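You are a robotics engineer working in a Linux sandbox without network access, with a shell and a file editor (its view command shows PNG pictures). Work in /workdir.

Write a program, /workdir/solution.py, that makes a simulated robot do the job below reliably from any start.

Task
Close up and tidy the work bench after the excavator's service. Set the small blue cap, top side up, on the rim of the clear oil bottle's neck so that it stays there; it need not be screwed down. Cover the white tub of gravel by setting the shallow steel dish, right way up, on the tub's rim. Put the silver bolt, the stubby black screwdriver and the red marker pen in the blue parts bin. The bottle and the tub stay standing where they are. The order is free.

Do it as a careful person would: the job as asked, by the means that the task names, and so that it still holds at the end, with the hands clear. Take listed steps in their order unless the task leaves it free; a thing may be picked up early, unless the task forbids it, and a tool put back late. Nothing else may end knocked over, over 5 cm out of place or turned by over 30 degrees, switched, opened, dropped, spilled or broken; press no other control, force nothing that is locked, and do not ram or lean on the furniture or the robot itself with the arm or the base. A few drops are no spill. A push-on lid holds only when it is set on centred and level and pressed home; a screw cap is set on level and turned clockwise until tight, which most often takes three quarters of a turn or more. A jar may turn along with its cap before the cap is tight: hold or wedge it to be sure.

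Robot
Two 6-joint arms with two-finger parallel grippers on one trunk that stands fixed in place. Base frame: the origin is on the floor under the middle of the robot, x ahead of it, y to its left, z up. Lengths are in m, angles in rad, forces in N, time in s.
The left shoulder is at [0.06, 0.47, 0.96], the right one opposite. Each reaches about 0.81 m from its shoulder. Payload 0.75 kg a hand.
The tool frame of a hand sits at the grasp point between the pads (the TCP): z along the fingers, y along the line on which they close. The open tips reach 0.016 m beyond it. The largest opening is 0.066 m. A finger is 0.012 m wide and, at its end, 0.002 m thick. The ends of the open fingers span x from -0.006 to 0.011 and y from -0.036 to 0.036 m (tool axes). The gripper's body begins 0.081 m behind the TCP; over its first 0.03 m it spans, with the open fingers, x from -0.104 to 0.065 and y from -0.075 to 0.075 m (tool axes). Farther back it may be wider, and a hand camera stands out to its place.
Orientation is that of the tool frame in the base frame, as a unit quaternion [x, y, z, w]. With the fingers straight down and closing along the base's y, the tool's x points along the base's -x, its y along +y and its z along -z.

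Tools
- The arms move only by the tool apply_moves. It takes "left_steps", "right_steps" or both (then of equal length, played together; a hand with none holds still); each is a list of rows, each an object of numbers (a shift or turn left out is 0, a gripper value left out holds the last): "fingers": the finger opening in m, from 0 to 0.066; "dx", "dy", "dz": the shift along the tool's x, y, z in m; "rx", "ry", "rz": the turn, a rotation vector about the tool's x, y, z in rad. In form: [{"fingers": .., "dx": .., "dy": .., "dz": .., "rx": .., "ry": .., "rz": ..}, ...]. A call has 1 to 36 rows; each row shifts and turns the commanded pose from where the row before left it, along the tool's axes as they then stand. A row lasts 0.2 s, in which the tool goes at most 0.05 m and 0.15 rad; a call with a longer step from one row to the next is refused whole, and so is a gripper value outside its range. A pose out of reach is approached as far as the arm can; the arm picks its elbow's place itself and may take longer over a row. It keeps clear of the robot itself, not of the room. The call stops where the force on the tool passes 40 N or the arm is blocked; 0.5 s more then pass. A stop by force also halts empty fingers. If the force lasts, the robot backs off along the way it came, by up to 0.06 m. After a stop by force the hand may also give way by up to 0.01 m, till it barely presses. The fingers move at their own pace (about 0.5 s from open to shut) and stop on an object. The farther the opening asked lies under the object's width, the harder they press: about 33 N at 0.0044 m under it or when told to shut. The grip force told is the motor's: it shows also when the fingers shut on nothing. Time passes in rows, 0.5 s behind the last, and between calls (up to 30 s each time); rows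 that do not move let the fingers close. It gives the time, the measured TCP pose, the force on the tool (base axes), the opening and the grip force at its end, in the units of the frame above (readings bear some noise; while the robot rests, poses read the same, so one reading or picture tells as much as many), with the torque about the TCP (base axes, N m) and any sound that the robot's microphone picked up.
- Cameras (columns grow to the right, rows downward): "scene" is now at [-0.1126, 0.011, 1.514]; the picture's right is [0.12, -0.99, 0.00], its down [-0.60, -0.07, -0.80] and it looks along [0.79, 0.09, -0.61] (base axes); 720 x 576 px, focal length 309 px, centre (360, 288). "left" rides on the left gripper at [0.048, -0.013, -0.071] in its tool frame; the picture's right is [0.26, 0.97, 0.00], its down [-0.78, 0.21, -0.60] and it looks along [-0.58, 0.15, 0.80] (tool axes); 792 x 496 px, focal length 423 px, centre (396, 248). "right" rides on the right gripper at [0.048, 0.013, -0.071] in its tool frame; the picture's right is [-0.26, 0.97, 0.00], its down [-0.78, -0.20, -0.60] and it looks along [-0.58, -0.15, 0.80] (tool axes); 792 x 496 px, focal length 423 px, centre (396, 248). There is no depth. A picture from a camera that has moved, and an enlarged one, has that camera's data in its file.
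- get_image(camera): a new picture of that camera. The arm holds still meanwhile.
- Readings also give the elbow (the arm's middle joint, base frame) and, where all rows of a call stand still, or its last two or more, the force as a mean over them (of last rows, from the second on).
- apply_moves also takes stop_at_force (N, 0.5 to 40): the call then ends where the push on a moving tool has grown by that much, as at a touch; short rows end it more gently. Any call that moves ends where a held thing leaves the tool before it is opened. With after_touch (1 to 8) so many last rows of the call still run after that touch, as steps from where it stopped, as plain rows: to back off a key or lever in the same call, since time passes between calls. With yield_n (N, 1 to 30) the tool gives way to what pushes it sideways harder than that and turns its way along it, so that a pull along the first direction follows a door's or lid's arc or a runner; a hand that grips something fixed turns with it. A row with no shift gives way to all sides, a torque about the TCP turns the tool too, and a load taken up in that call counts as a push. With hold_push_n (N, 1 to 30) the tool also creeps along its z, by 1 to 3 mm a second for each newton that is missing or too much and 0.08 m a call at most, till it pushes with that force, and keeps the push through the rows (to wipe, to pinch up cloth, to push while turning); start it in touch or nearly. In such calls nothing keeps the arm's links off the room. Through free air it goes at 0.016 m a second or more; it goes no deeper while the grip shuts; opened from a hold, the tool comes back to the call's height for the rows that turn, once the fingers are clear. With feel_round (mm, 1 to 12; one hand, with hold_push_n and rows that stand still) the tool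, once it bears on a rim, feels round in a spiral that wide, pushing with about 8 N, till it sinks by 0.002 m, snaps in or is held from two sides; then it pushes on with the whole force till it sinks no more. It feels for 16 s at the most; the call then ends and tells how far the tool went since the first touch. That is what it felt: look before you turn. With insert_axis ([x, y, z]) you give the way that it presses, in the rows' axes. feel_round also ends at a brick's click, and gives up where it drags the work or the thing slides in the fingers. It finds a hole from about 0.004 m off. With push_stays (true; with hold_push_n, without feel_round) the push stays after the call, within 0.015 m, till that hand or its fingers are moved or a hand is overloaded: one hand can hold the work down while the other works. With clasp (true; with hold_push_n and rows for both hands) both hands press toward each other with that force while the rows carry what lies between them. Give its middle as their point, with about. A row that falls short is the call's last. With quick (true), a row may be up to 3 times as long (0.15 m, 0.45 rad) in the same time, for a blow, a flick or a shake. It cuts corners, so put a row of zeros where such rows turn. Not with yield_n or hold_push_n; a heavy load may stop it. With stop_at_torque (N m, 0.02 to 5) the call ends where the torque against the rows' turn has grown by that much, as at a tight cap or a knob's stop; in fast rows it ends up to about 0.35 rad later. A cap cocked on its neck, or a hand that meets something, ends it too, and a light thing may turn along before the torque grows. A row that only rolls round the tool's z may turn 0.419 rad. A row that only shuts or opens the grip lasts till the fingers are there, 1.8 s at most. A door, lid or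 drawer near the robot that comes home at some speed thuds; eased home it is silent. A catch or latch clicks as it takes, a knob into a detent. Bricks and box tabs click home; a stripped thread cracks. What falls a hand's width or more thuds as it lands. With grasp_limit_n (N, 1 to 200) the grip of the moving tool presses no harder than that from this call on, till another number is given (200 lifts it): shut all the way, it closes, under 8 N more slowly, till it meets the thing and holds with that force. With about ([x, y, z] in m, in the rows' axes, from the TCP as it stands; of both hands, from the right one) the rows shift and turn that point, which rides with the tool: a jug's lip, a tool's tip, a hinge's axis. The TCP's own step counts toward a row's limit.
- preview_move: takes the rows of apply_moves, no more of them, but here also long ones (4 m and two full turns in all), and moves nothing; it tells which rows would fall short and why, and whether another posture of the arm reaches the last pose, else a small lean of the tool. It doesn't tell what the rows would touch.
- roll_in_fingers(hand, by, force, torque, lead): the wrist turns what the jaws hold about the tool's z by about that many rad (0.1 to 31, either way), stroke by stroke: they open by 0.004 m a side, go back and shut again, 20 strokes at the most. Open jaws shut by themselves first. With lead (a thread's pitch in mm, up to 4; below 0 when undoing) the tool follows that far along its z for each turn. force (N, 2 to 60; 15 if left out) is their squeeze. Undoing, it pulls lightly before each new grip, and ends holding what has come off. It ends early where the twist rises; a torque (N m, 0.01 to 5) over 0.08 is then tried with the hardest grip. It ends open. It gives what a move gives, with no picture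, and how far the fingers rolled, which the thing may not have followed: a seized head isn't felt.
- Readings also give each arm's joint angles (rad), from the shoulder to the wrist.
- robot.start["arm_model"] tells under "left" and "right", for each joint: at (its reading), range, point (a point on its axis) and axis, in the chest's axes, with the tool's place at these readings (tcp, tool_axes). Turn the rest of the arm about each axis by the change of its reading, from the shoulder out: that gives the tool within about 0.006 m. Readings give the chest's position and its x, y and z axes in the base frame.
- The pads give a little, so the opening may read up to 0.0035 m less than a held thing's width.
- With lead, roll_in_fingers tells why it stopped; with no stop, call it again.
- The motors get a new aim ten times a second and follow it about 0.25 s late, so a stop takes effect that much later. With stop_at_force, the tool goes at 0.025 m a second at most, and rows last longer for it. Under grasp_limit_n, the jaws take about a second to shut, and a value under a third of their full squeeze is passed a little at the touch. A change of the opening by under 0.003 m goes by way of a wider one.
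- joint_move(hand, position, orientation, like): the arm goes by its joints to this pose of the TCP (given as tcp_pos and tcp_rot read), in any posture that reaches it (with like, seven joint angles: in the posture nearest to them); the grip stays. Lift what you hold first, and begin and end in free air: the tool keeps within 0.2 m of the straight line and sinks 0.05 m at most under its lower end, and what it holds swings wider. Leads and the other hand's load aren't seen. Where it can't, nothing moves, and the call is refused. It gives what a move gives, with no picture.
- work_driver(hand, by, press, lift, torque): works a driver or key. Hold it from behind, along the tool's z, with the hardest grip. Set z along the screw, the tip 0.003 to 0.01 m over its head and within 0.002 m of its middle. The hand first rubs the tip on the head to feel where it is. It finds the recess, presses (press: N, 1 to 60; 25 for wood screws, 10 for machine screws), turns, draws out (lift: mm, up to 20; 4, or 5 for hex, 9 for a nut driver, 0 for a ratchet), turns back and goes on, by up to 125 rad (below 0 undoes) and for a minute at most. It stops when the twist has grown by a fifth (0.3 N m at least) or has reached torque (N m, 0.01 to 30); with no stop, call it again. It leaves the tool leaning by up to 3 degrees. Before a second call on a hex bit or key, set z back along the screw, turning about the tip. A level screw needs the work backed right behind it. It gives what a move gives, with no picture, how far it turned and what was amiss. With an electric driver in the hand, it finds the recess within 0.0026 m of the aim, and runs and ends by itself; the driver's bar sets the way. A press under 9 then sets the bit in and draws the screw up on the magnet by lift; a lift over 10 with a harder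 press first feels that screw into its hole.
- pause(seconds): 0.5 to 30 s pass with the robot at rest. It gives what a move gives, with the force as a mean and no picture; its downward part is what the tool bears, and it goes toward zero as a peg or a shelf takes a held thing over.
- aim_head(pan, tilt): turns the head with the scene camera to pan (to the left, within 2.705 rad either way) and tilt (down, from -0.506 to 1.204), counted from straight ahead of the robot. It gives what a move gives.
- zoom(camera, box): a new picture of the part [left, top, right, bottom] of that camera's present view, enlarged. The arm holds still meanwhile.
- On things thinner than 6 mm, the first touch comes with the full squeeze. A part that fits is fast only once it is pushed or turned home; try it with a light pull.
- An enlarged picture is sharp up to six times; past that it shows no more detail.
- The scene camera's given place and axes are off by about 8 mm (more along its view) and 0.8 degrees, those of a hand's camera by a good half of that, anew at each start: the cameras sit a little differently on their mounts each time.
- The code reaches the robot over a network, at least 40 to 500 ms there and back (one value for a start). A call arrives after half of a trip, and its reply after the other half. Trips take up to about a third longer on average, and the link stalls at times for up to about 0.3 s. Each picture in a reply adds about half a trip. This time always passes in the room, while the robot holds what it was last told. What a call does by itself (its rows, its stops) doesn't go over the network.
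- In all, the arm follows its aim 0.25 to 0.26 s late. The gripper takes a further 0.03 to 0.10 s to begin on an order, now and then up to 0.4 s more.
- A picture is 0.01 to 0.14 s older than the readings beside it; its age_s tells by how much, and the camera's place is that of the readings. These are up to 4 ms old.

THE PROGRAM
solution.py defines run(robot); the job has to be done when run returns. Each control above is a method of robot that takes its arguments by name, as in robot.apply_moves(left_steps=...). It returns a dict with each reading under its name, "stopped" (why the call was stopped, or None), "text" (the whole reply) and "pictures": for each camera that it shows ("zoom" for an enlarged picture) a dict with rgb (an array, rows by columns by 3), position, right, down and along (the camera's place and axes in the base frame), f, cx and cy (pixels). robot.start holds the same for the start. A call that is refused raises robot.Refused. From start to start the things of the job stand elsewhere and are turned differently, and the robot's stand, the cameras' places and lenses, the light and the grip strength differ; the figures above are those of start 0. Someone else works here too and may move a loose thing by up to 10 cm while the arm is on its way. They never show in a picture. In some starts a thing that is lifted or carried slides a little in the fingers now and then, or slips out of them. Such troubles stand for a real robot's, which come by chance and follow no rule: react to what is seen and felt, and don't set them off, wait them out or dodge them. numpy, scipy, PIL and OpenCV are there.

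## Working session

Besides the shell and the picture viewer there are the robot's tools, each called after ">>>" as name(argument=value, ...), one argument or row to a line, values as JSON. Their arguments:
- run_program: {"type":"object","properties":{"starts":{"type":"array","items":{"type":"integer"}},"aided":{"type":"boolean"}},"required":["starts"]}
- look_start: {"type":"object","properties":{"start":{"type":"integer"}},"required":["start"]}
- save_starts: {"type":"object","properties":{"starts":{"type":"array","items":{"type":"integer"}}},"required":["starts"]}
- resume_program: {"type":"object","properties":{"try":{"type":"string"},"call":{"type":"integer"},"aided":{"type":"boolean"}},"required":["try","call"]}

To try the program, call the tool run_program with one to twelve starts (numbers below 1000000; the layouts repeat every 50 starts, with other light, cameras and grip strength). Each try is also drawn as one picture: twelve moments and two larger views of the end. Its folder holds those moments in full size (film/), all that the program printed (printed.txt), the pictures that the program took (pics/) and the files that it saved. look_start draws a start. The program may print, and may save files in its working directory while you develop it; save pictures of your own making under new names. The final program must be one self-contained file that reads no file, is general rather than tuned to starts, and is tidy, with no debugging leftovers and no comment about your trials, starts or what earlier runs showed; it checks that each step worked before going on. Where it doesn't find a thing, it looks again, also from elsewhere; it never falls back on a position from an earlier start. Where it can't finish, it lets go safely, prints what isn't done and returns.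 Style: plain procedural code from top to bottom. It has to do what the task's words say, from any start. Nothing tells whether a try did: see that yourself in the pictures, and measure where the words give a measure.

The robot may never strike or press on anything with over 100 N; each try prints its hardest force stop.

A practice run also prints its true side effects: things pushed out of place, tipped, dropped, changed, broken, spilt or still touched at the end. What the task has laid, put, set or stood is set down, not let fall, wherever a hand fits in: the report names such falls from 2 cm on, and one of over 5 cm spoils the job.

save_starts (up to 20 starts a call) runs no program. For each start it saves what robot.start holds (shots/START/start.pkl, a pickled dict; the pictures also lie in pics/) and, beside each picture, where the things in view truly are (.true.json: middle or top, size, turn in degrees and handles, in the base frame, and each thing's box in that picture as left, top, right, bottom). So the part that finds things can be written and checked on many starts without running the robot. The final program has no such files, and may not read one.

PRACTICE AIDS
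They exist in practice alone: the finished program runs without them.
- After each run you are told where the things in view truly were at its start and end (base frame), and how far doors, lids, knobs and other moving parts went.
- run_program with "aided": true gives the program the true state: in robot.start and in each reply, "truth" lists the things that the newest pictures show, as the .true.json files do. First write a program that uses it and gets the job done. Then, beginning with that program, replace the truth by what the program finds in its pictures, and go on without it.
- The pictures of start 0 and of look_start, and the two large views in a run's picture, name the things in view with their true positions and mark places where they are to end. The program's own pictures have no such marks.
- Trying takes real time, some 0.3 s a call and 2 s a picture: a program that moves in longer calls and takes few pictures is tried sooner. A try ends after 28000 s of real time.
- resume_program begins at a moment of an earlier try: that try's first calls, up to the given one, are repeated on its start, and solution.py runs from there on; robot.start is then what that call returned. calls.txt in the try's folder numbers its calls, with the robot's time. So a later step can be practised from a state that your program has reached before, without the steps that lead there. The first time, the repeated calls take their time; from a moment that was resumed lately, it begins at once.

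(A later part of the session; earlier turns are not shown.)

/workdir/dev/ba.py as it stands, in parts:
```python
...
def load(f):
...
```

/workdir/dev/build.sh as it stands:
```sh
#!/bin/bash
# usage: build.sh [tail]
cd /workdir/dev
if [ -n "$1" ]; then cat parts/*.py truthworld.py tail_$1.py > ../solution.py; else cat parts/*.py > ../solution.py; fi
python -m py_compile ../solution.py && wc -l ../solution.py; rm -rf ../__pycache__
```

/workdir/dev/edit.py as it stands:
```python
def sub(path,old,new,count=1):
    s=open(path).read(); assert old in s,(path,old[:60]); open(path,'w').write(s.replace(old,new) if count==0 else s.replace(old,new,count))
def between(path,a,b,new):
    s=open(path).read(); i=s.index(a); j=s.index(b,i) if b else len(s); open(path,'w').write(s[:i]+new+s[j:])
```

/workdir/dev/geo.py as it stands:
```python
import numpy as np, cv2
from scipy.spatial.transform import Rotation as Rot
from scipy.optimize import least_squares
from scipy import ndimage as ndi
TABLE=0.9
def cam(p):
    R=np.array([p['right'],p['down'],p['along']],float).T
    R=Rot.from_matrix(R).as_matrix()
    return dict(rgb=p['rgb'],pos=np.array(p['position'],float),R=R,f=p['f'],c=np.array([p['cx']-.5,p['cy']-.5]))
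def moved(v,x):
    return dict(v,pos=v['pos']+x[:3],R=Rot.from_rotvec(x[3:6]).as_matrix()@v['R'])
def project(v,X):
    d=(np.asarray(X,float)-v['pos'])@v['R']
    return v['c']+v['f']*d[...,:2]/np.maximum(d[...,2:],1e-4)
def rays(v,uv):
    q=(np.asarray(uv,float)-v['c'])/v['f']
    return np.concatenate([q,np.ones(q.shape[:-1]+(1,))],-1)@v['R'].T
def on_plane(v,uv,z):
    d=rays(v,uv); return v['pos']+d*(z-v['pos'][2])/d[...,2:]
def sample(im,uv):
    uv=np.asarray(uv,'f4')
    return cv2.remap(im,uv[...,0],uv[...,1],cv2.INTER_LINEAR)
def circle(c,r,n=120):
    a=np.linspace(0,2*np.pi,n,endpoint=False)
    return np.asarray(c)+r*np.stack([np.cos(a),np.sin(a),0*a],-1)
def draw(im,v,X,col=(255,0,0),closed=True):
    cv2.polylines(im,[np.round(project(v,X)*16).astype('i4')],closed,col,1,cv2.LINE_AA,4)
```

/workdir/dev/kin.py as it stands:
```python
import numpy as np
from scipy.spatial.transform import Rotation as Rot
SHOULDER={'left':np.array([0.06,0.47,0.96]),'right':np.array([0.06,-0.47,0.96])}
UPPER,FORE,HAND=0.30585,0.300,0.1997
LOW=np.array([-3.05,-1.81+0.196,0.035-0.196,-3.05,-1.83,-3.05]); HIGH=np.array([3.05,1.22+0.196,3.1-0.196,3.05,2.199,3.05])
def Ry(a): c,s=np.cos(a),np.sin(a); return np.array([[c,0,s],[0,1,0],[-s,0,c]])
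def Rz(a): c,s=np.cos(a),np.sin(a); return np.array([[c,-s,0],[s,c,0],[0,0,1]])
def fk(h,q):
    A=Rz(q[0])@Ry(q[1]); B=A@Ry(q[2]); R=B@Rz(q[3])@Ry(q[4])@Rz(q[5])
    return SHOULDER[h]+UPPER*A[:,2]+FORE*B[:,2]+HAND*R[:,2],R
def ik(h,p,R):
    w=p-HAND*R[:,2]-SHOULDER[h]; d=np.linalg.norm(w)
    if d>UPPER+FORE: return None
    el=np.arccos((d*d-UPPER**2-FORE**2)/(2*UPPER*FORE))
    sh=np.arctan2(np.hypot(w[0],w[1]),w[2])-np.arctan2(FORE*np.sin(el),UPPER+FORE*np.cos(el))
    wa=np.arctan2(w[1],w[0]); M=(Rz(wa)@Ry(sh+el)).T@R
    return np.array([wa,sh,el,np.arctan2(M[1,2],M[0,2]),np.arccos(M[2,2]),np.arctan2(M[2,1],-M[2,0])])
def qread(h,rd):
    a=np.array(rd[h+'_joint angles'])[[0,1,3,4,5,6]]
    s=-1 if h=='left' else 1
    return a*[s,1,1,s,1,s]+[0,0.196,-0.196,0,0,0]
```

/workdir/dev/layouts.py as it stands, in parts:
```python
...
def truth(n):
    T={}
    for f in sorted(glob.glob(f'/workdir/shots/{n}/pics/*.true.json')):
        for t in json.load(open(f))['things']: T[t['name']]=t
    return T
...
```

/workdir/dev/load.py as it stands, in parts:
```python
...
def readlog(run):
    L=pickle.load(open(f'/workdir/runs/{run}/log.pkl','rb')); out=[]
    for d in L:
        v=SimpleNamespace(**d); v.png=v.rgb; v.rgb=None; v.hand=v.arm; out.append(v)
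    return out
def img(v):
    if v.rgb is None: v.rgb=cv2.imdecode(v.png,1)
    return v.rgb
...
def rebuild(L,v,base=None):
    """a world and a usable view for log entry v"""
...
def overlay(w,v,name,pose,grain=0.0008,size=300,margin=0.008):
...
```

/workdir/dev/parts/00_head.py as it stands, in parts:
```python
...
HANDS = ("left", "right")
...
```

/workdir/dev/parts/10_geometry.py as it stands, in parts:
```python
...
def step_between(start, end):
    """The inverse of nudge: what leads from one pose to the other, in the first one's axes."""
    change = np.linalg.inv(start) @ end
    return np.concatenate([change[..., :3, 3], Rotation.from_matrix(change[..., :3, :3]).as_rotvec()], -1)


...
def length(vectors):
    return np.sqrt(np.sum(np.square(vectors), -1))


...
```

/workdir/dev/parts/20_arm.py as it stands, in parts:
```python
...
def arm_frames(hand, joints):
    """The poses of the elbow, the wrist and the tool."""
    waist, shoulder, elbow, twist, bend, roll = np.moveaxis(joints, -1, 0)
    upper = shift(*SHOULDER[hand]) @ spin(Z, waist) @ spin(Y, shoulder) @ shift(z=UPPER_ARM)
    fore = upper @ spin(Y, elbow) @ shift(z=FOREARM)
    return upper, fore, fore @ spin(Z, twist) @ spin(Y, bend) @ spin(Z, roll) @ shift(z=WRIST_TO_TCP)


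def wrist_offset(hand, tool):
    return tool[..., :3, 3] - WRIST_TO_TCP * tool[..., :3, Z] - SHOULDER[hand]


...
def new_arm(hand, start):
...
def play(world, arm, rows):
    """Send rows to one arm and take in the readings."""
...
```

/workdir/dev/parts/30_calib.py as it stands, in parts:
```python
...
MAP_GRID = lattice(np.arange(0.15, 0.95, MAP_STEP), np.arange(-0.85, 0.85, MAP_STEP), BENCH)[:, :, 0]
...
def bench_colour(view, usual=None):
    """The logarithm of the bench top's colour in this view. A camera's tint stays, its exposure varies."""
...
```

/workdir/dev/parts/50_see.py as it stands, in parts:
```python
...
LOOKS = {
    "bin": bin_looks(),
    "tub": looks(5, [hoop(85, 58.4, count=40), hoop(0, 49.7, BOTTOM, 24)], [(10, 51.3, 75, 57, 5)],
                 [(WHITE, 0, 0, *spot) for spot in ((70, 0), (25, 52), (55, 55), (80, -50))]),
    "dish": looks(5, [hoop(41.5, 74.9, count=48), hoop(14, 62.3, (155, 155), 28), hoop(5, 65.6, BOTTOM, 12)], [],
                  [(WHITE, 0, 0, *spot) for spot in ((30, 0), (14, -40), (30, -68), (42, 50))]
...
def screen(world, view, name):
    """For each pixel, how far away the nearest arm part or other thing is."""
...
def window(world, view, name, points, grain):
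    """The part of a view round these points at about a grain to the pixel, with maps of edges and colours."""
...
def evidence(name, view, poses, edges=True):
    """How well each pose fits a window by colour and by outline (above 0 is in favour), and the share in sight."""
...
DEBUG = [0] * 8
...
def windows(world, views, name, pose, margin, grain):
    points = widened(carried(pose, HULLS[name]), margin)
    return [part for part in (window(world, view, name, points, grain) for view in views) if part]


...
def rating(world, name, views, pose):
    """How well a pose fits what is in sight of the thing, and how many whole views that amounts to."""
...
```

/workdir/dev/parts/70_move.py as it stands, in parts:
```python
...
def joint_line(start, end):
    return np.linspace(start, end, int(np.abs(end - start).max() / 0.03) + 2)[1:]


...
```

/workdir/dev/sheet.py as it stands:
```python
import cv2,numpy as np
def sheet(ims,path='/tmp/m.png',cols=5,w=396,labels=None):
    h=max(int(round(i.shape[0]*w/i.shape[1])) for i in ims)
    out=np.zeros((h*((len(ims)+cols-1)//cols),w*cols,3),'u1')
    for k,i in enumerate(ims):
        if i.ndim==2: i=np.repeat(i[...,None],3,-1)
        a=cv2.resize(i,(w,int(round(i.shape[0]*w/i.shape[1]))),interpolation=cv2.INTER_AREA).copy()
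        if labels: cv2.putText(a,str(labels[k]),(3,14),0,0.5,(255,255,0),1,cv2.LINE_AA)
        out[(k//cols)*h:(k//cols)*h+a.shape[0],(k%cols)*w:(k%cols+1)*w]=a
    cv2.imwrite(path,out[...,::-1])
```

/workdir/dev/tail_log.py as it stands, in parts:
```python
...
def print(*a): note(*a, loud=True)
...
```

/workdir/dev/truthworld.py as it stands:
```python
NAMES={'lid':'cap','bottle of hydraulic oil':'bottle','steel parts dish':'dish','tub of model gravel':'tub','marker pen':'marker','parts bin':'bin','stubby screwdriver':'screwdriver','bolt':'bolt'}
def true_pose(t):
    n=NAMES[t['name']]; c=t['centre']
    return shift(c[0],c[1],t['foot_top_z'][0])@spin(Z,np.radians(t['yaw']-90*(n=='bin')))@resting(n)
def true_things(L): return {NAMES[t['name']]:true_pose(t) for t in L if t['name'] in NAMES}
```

```bash
cd /workdir; grep -A28 'PLAN cap' runs/012_start4/notes.txt | cut -c1-420 | sed 's/ err \[[^]]*\]//g'; sed -n '/t=488/,/t=547/p' runs/012_start4/notes.txt | grep settle; python - <<'E'
exec(open('/workdir/dev/load.py').read())
L=readlog('012_start4')
idx=[19,21,22,47,63,67,71,72,85,91,92,123]
sheet([img(L[i]) for i in idx],cols=4,w=420,labels=idx)
E
```

```text
[548 t=1259 c=335] PLAN cap right bottle  cost 0.00 worst 0.00 lean 0.00
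[550 t=1286 c=335]     fingers 50.0 -> 49.9
[552 t=1286 c=335]   look 181 tcp [ 296. -471. 1159.] gap 49.9  | cap 0.05/0.0 0.74/1.0 moved 0.4mm 0d cap true [ 490. -350.  908.] tilt 0 yaw -90.0 {'bolt'}
[555 t=1296 c=336]   look 183 tcp [ 485. -351. 1033.] gap 49.9  | cap 0.68/1.0 0.76/1.0 moved 0.2mm 0d cap true [ 490. -350.  908.] tilt 0 yaw -90.0 {'bolt'}
[556 t=1301 c=336]     settle [-1.4 -1.8 -0.8]
[558 t=1301 c=337]   look 185 tcp [ 483. -346.  947.] gap 49.9  | cap 0.75/1.0 0.75/1.0 moved 0.1mm 0d cap true [ 490. -350.  908.] tilt 0 yaw -90.0 {'bolt'}
[560 t=1305 c=337]     settle [0.4 1.2 0.3]
[566 t=1313 c=337]     settle [-0.9 -0.4  1. ]
[568 t=1313 c=338]   look 187 tcp [ 482. -348.  918.] gap 49.9  | cap 0.74/1.0 0.56/1.0 moved 0.1mm 0d cap true [ 490. -350.  908.] tilt 0 yaw -90.0 {'bolt'}
[569 t=1316 c=338]     settle [-0.6  0.2  1. ]
[570 t=1318 c=338]     fingers 0.0 -> 32.5
[573 t=1319 c=339]   look 189 tcp [ 483. -350.  939.] gap 32.5  | bottle -0.01/0.0 0.42/1.0 moved 1.1mm 0d bottle true [ 335. -176.  994.] tilt 0 yaw 46.0 | cap 0.74/0.7 0.78/0.7 moved 2.5mm 0d cap true [ 491. -351.  929.] tilt 0 yaw -90.0 {'bolt'}
[576 t=1325 c=341]   look 191 tcp [ 397. -231. 1132.] gap 32.5  | bottle 0.06/0.1 0.61/1.0 moved 0.4mm 0d bottle true [ 335. -176.  994.] tilt 0 yaw 46.0 | cap 0.66/0.7 0.79/0.5 moved 0.4mm 1d cap true [ 405. -231. 1122.] tilt 5 yaw -62.0 {'bolt'}
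[577 t=1331 c=341]     settle [-1.9 -0.8  1. ]
[579 t=1331 c=342]   look 193 tcp [ 325. -176. 1116.] gap 32.5  | bottle 0.36/0.3 0.47/0.8 moved 1.2mm 0d bottle true [ 335. -176.  994.] tilt 0 yaw 46.0 | cap 0.67/0.7 0.50/0.3 moved 0.5mm 0d cap true [ 333. -176. 1106.] tilt 1 yaw -44.0 {'bolt'}
[582 t=1337 c=342]     settle [-0.1  0.5 -0.1]
[584 t=1337 c=343]   look 195 tcp [ 326. -177. 1109.] gap 32.5  | bottle 0.29/0.2 0.58/0.8 moved 0.5mm 0d bottle true [ 335. -176.  994.] tilt 0 yaw 46.0 | cap 0.60/0.7 0.50/0.3 moved 1.2mm 3d cap true [ 334. -176. 1099.] tilt 0 yaw -44.0 {'bolt'}
[589 t=1345 c=343]     settle [ 0.1 -0.1 -1.9]
[590 t=1347 c=343]     fingers 50.0 -> 49.4
[594 t=1352 c=344]   look 197 tcp [ 331. -178. 1159.] gap 49.4  | cap 0.27/1.0 -0.09/1.0 moved 0.0mm 0d cap true [ 335. -176. 1086.] tilt 0 yaw -39.0 {'bolt', 'cap'}
[594 t=1352 c=344] Setback: the cap is not where it was expected.
[595 t=1355 c=344]     fingers 50.0 -> 49.4
[622 t=1404 c=351]  search cap LOST
[622 t=1404 c=364]  search bolt LOST
[622 t=1404 c=364] stock {'bolt', 'cap'} {'marker': True, 'screwdriver': True, 'bolt': False, 'dish': False, 'cap': False}
[622 t=1404 c=364] Not done: the bolt is not in the bin.
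[622 t=1404 c=364] Not done: the dish is not on the tub.
[622 t=1404 c=364] Not done: the cap is not on the bottle.
[622 t=1404 c=376] end: real 2088 views 207
[234 t=508 c=164]     settle [ 10.6   5.8 -15.1]
[242 t=523 c=165]     settle [ 11.    5.6 -15.9]
[247 t=531 c=166]     settle [ 1.5 -0.3  0.6]
[250 t=534 c=167]     settle [0.6 0.6 1.8]
[256 t=547 c=167]     settle [  7.4   2.1 -11.7]
```

View /tmp/m.png

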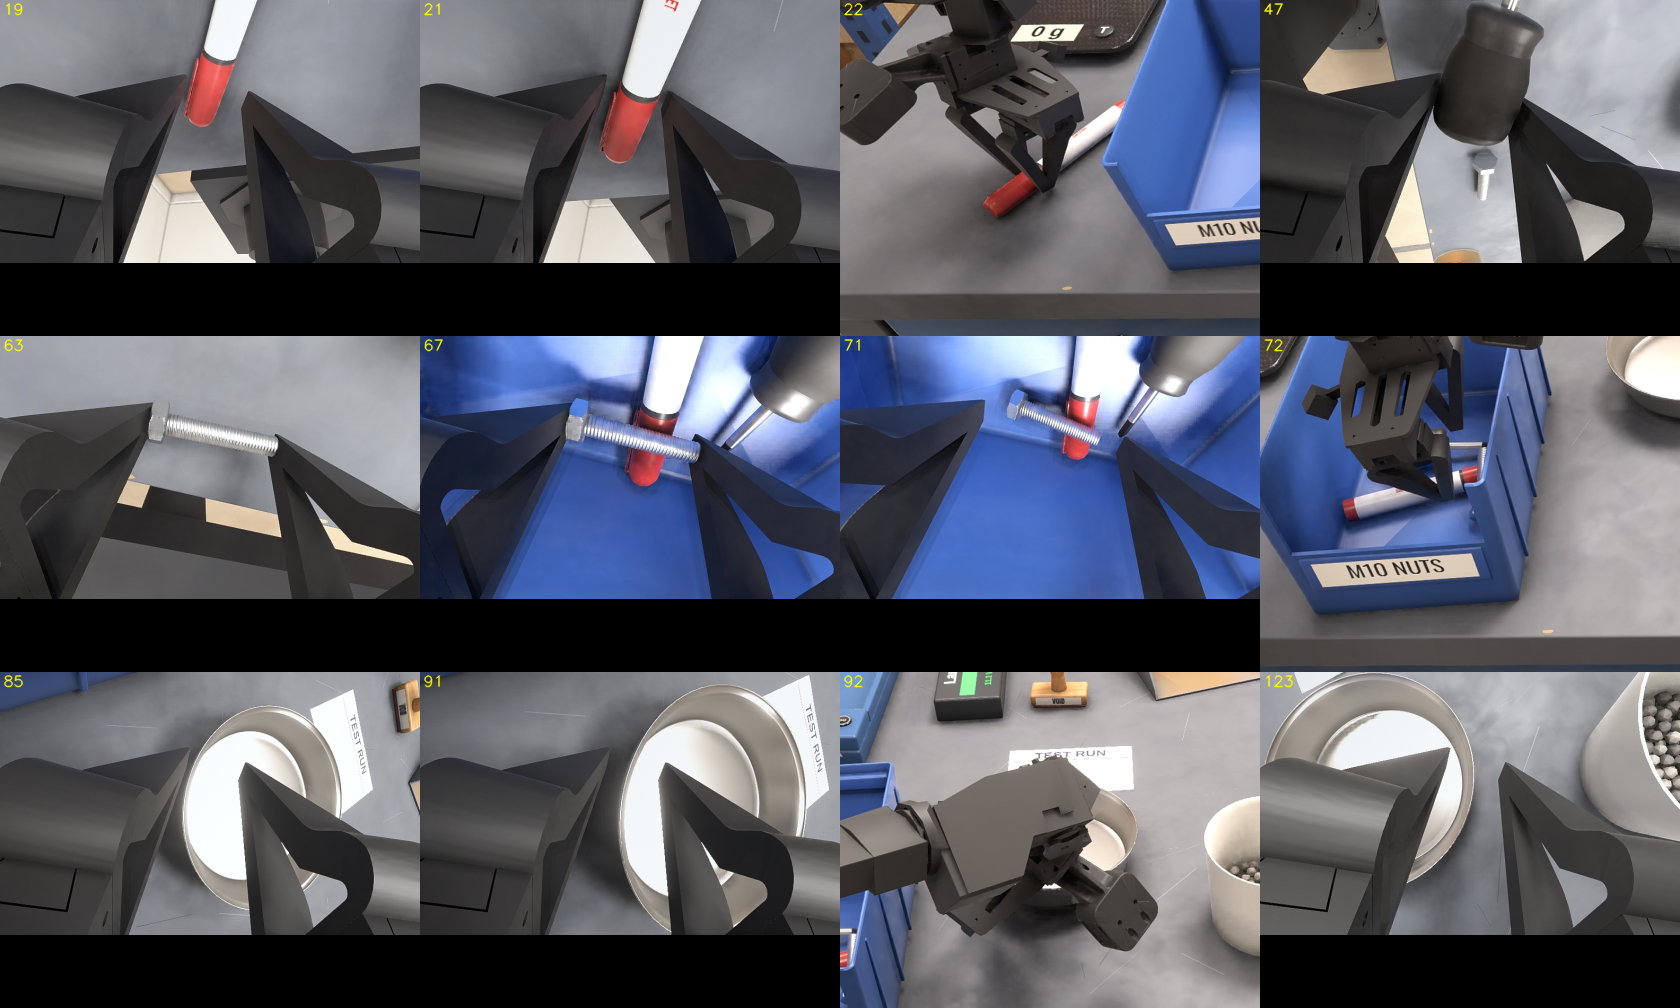

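```bash
cd /workdir; sed -n '229,236p' runs/012_start4/calls.txt | cut -c1-330; python - <<'E'
import sys; sys.path.insert(0,'/workdir/dev')
from edit import *
between('/workdir/dev/load.py','def rebuild(','def overlay(','''def rebuild(L,v,base=None):
    """a world and a usable view for log entry v"""
    arms={h:SimpleNamespace(hand=h,**a) for h,a in v.arms.items()}
    new=hasattr(v,'before')
    w=SimpleNamespace(arms=arms,things=dict(v.things) if new else true_things(v.truth.values()),random=np.random.default_rng(0),lost=set(),bench=getattr(v,'scene_bench',None))
    img(v); v.arm=arms[v.hand] if v.hand else None
    v.postures={h:(a.joints,a.gap) for h,a in arms.items()}
    v.bench=None if new else bench_colour(v)
    if new and v.tag=='survey':
        for a in arms.values(): a.bench=getattr(a,'bench',None)
    return w
def pair(L,i):
    w=rebuild(L,L[i+1]); rebuild(L,L[i]); L[i].arm=w.arms[L[i].hand]
    return w,L[i].arm,[L[i+1],L[i]]
''')
E
cat > /tmp/t.py <<'E'
exec(open('/workdir/dev/load.py').read())
L=readlog('012_start4'); ims=[]
for i,n in ((21,'marker'),(45,'screwdriver'),(91,'dish'),(123,'dish')):
    w,arm,V=pair(L,i); w.things=dict(L[i].before); w.things.pop('lp')
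    print(i,[np.round(rating(w,n,[v],w.things[n]),2) for v in V])
    for v in V[::-1]:
        d=screen(w,v,n); im=v.rgb.copy(); e=np.abs(cv2.Laplacian(np.minimum(d,2),-1))>.004; im[cv2.dilate(e.astype('u1'),np.ones((2,2)))>0]=(255,255,0)
        P=window(w,v,n,MAP_GRID[::20,::20].reshape(-1,3),1e-5); P=SimpleNamespace(**vars(P))
        Q=windows(w,[v],n,w.things[n],.02,LOOKS[n].grain/3)[0]; evidence(n,Q,w.things[n][None]); px,_,fit,vis=DEBUG[:4]
        for p,f,ok in zip((px[0]-Q.centre)*v.f/Q.f+v.centre,fit[0],vis[0]): cv2.circle(im,tuple(map(int,p.clip(-99,9999))),3,(80,80,255) if not ok else (0,255,0) if f>.4 else (255,0,0),-1)
        ims.append(im)
sheet(ims,cols=4,w=450)
E
python /tmp/t.py
```

```text
229 496.1 s apply_moves
230 499.2 s apply_moves
231 500.6 s apply_moves
232 503.2 s apply_moves
233 506.1 s apply_moves
234 507.5 s apply_moves
235 507.8 s get_image
236 508.7 s zoom
21 [array([0.54, 0.57]), array([0.66, 0.56])]
45 [array([-0.  ,  0.05]), array([0.45, 0.66])]
91 [array([0.12, 0.25]), array([0.5 , 0.59])]
123 [array([-0.02,  0.19]), array([0.34, 0.57])]
```

View /tmp/m.png

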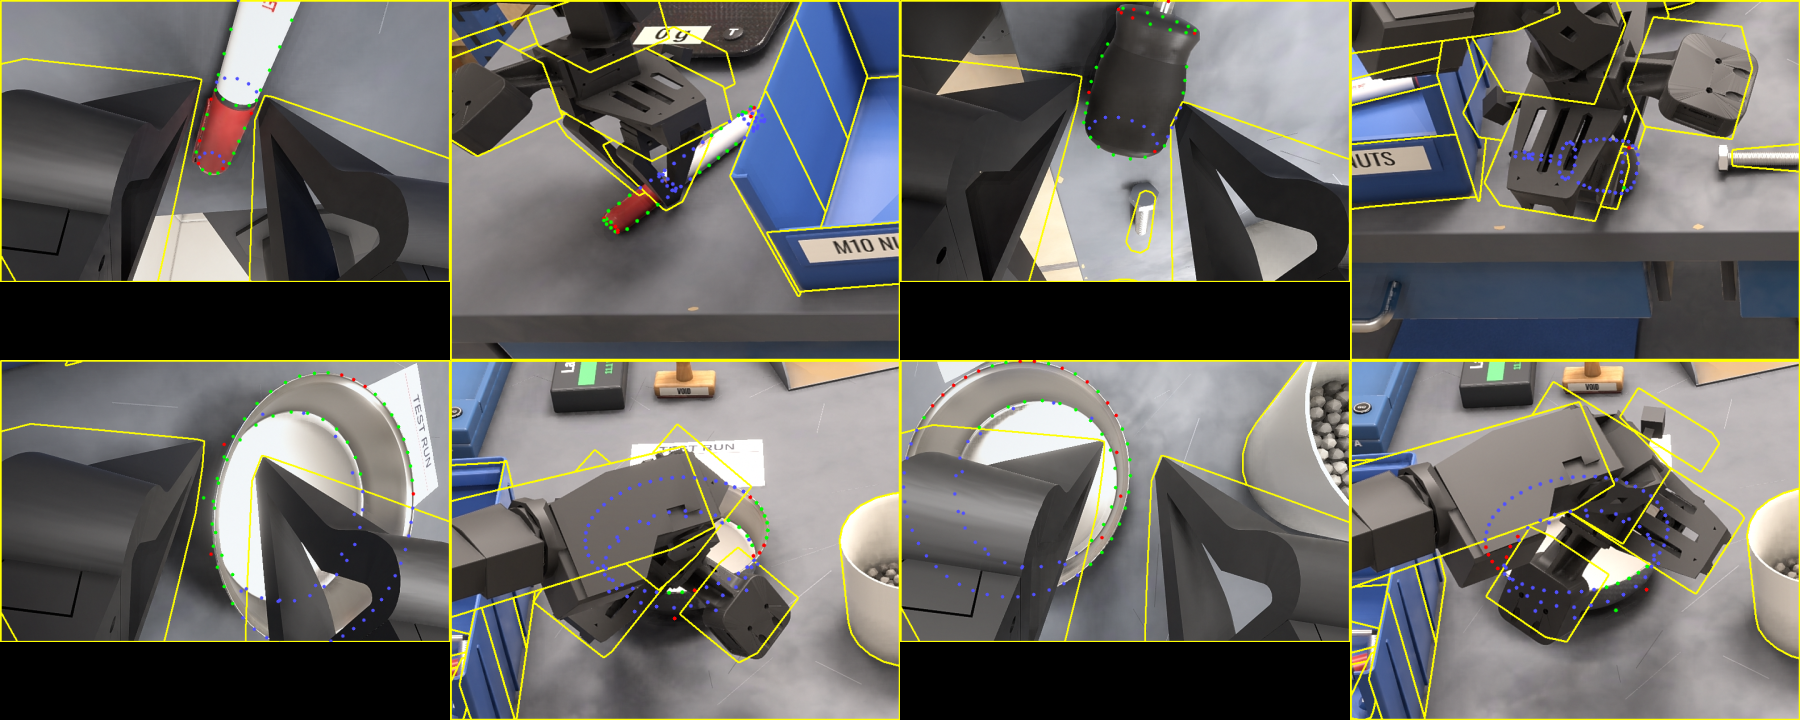

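```bash
cd /workdir; cat > /tmp/t.py <<'E'
exec(open('/workdir/dev/load.py').read())
L=readlog('012_start4')
for i in (83,85,87,89,91,105,107,109,123): print(i,L[i].n,L[i].arms['left']['joints'], length(wrist_offset('left',arm_frames('left',L[i].arms['left']['joints'])[2])))
E
python /tmp/t.py; cat dev/lag.py | head -30; grep settle runs/012_start4/notes.txt | awk '{$1="";$2="";$3="";$4=""; printf "%s;", $0}' | tr -s ' '
```

```text
83 227 [-0.893  0.707  0.87   0.812  1.451  1.04 ] 0.5493836399987864
85 235 [-0.842  0.751  0.977  0.687  1.331  1.11 ] 0.5349616013942223
87 243 [-0.841  0.752  0.974  0.683  1.341  1.1  ] 0.5354245558019112
89 248 [-0.837  0.779  0.993  0.686  1.331  1.107] 0.5327685694425501
91 257 [-0.838  0.799  1.003  0.692  1.289  1.081] 0.5312752060137709
105 300 [-0.849  0.762  0.945  0.677  1.381  1.072] 0.5394776687103658
107 305 [-0.853  0.811  0.938  0.681  1.399  1.068] 0.5404517588519123
109 313 [-0.847  0.868  0.948  0.683  1.362  1.04 ] 0.539017500759024
123 357 [-0.85   0.745  0.98   0.501  0.836  2.723] 0.5345521375499908
import pickle,sys
sys.path.insert(0,'dev')
from kin import *
from geo import *
ims=[]
for s in (0,1):
    st,log,data=pickle.load(open(f'runs/006_start{s}/log.pkl','rb'))
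    for b in range(3):
        D=data[b*24:(b+1)*24]
        qc=np.array([d[1] for d in D]); qr=np.array([d[2] for d in D]); qi=np.array([d[3] for d in D])
        lag=(qr-qc)[1:]*1000; dq=np.diff(qr,axis=0)*1000
        print('start',s,'pose',b,'ik-read',np.round((qi-qr).mean(0)*1000,1),np.round((qi-qr).std(0)*1000,1))
        for j in range(6):
            up=lag[dq[:,j]>2.5,j]; dn=lag[dq[:,j]<-2.5,j]
            print('   j%d up %6.1f +-%4.1f (%d)  down %6.1f +-%4.1f (%d)  range %6.1f %6.1f'%(j,up.mean(),up.std(),len(up),dn.mean(),dn.std(),len(dn),lag[:,j].min(),lag[:,j].max()))
st,log,data=pickle.load(open(f'runs/006_start0/log.pkl','rb'))
im=np.zeros((1152,2160,3),'u1')
for i,(t,r,rd) in enumerate([l for l in log if l[0]=='hand']):
    a=r['pictures']['zoom']['rgb']; a=(255*(a/255.)**0.6).astype('u1')
    im[(i//3)*576:(i//3)*576+a.shape[0],(i%3)*720:(i%3)*720+a.shape[1]]=a
cv2.imwrite('/tmp/m.png',im[...,::-1])
 [0.1 1.2 0.5]; [-0.3 0.5 0.2]; [ 0.1 -0. 0. ]; [-0.4 -0.6 0.6]; [-0.3 -0.6 1.6]; [ 0.1 -0.3 -0.3]; [ 0.1 -0.5 -0.7]; [1.4 1.3 1.1]; [-1.4 -0.3 -0.2]; [ 0.4 0. -0.7]; [-1.6 1.9 -0.6]; [-0.3 0.4 -0.1]; [ 0.4 0.4 -0.1]; [-0.6 -1.2 0.5]; [0.7 1.3 1.3]; [-0.1 1. 0.2]; [ 1.2 0.2 -0.5]; [0.4 0.7 0.9]; [ 0.3 -0.2 -1.9]; [-0.5 0.7 0.3]; [-2. -0.4 -2.2]; [-1.6 0.9 -1.2]; [0.4 0. 3.5]; [ 10.6 5.8 -15.1]; [ 11. 5.6 -15.9]; [ 1.5 -0.3 0.6]; [0.6 0.6 1.8]; [ 7.4 2.1 -11.7]; [ 13.3 5.7 -16.9]; [-0.1 -0.5 0.4]; [ 0.2 -1.1 -0.4]; [-2.3 -5.7 4.5]; [ 14.8 -6.5 -19.6]; [ 5.7 -4.1 -12.6]; [1. 1.5 1. ]; [ 0. 1.7 -0.1]; [ 6.5 -4.1 -11.4]; [ 11.5 -8.7 -15.1]; [ 14.4 -2.7 -16.9]; [ 11.6 -6.2 -16.6]; [-1.4 -1.8 -0.8]; [0.4 1.2 0.3]; [-0.9 -0.4 1. ]; [-0.6 0.2 1. ]; [-1.9 -0.8 1. ]; [-0.1 0.5 -0.1]; [ 0.1 -0.1 -1.9];
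```

```bash
cd /workdir/dev; cat > tail_lag.py <<'E'
import time, pickle
np.set_printoptions(precision=0, suppress=True, linewidth=200)
def run(robot):
    world = SimpleNamespace(robot=robot, arms={hand: new_arm(hand, robot.start) for hand in HANDS}, things={}, random=np.random.default_rng(0))
    arm = world.arms['left']; D = []; t0 = time.time()
    def go(c, speed=0.2):
        path = joint_line(arm.command, c); T = arm_frames('left', np.vstack([arm.command, path]))[2]
        rows = [dict(zip(("dx", "dy", "dz", "rx", "ry", "rz"), s)) for s in step_between(T[:-1], T[1:]).tolist()]
        for k in range(0, len(rows), 36): play(world, arm, rows[k:k + 36])
        arm.command = c; D.append((c, arm.joints))
    for post in ([-0.85, 0.55, 0.87, 0.7, 1.4, 1.05], [0.1, -0.1, 1.5, 0.0, 1.7, -2.0], [-0.3, 0.6, 0.6, -0.3, 1.7, 2.0], [-0.85, 0.55, 0.87, 0.7, 1.4, 1.05]):
        post = np.array(post); go(post); print('arrive', (arm.joints - arm.command) * 1000)
        for k in range(22):
            go(np.clip(arm.command + world.random.normal(size=6) * [.008, .03, .015, .008, .008, .008], post - .08, post + .08))
        lag = np.array([b - a for a, b in D[-22:]]) * 1000; print('   min', lag.min(0), 'max', lag.max(0))
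    print('moves', len(D), time.time() - t0)
    t0 = time.time(); robot.get_image(camera='left'); t1 = time.time(); robot.zoom(camera='scene', box=[200., 200., 320., 296.]); t2 = time.time(); robot.zoom(camera='scene', box=[200., 200., 440., 392.]); t3 = time.time()
    print('image %.1f zoom6 %.1f zoom3 %.1f' % (t1 - t0, t2 - t1, t3 - t2))
    pickle.dump(D, open('lag.pkl', 'wb'))
E
./build.sh lag
```

```text
1343 ../solution.py
```

>>> run_program(
  starts=[4],
  aided=true,
)

```text
start 4: the program ran to its end; ended at 176 s after 101 calls; force stops 0; side effects: none; picture: runs/013_start4/film.png
truly, at the start (base frame, m): lid middle [0.49, -0.35, 0.908], turned -90.0 degrees; bottle of hydraulic oil middle [0.335, -0.176, 0.994], turned 46.0 degrees; steel parts dish middle [0.57, 0.11, 0.921], turned -90.0 degrees; tub of model gravel middle [0.503, -0.077, 0.943], turned 114.0 degrees; marker pen middle [0.433, 0.487, 0.909], turned 151.0 degrees; parts bin middle [0.438, 0.299, 0.962], turned -85.0 degrees; stubby screwdriver middle [0.35, 0.151, 0.916], turned 76.0 degrees; bolt middle [0.356, 0.021, 0.909], turned -88.0 degrees
truly, at the end (base frame, m): lid middle [0.49, -0.35, 0.908], turned -90.0 degrees; bottle of hydraulic oil middle [0.335, -0.176, 0.994], turned 46.0 degrees; steel parts dish middle [0.57, 0.11, 0.921], turned -90.0 degrees; tub of model gravel middle [0.503, -0.077, 0.943], turned 114.0 degrees; marker pen middle [0.433, 0.487, 0.909], turned 151.0 degrees; parts bin middle [0.438, 0.299, 0.962], turned -85.0 degrees; stubby screwdriver middle [0.35, 0.151, 0.916], turned 76.0 degrees; bolt middle [0.356, 0.021, 0.909], turned -88.0 degrees; test card middle [0.72, 0.11, 0.901]; left bench drawer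 middle [0.468, 0.365, 0.789], slid to 0.0 (shut 0.0, open 0.34); rubber stamp middle [0.85, 0.13, 0.939], turned -90.0 degrees; pack charger middle [0.828, 0.37, 0.92], turned -90.0 degrees; battery pack with the green stripe middle [0.88, 0.23, 0.914], turned -86.0 degrees
truly, parts that move: left bench drawer slides from 0 (shut) to 340 (open) mm: 0 at the start, 0 to 0 on the way, 0 at the end; charger start key slides from 0 (shut) to 2 (open) mm: -0 at the start, -0 to -0 on the way, -0 at the end
arrive [ -2.  -9.  -5. -11.   6.  -5.]
   min [ -5. -18. -15. -10.  -6.  -9.] max [ 5. 36. 17.  3. 13.  9.]
arrive [ 11.  13.  -2. -15.  -1.  12.]
   min [  5. -17.  -2. -22.  -8.   0.] max [ 18.  14.  21. -10.  10.  17.]
arrive [  9. -15.  15.  -9.  -4.  -6.]
   min [  1. -26.  -2. -14. -16.  -5.] max [11. 24. 40. -2. 11.  6.]
arrive [ -0.  25.   0. -10.   4.  -2.]
   min [ -8. -17. -12. -10.  -4.  -9.] max [ 3. 27. 15.  3. 14.  8.]
moves 92 162.65568208694458
image 1.5 zoom6 1.5 zoom3 1.2
```

```bash
cd /workdir; ls dev dev/parts runs; wc -l dev/parts/*; df -h . | tail -1
```

```text
dev:
aligned.pkl
anchor.py
anchor2.py
ba.pkl
ba.py
ba2.pkl
binview.py
build.sh
cache1.py
chk0.py
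collect.py
edit.py
errmodel.py
find1.py
find2.py
fit1.py
fit2.py
fit3.py
fit4.py
fit5.py
geo.py
handgrid.py
kin.py
lag.py
layouts.py
load.py
loc1.py
look1.py
ortho1.py
parts
plantest.py
profiles.py
reg.py
sheet.py
survey_design.py
tail_lag.py
tail_log.py
tail_survey.py
tail_truth.py
tips0.py
truthworld.py

dev/parts:
00_head.py
10_geometry.py
20_arm.py
30_calib.py
40_shapes.py
50_see.py
55_track.py
60_plan.py
70_move.py
80_job.py

runs:
003_start0
004_start0
005_start0
006_start0
006_start1
007_start13
007_start2
007_start5
008_start15
008_start19
008_start23
008_start3
008_start8
008_start9
010_start3
011_start0
011_start1
011_start11
011_start13
011_start16
011_start19
011_start2
011_start4
011_start6
011_start7
011_start8
011_start9
012_start4
013_start4
   24 dev/parts/00_head.py
   79 dev/parts/10_geometry.py
  126 dev/parts/20_arm.py
  179 dev/parts/30_calib.py
  120 dev/parts/40_shapes.py
  279 dev/parts/50_see.py
   98 dev/parts/55_track.py
  146 dev/parts/60_plan.py
  103 dev/parts/70_move.py
  165 dev/parts/80_job.py
 1319 total
/dev/vda        252G  2.8G   79G   4% /
```

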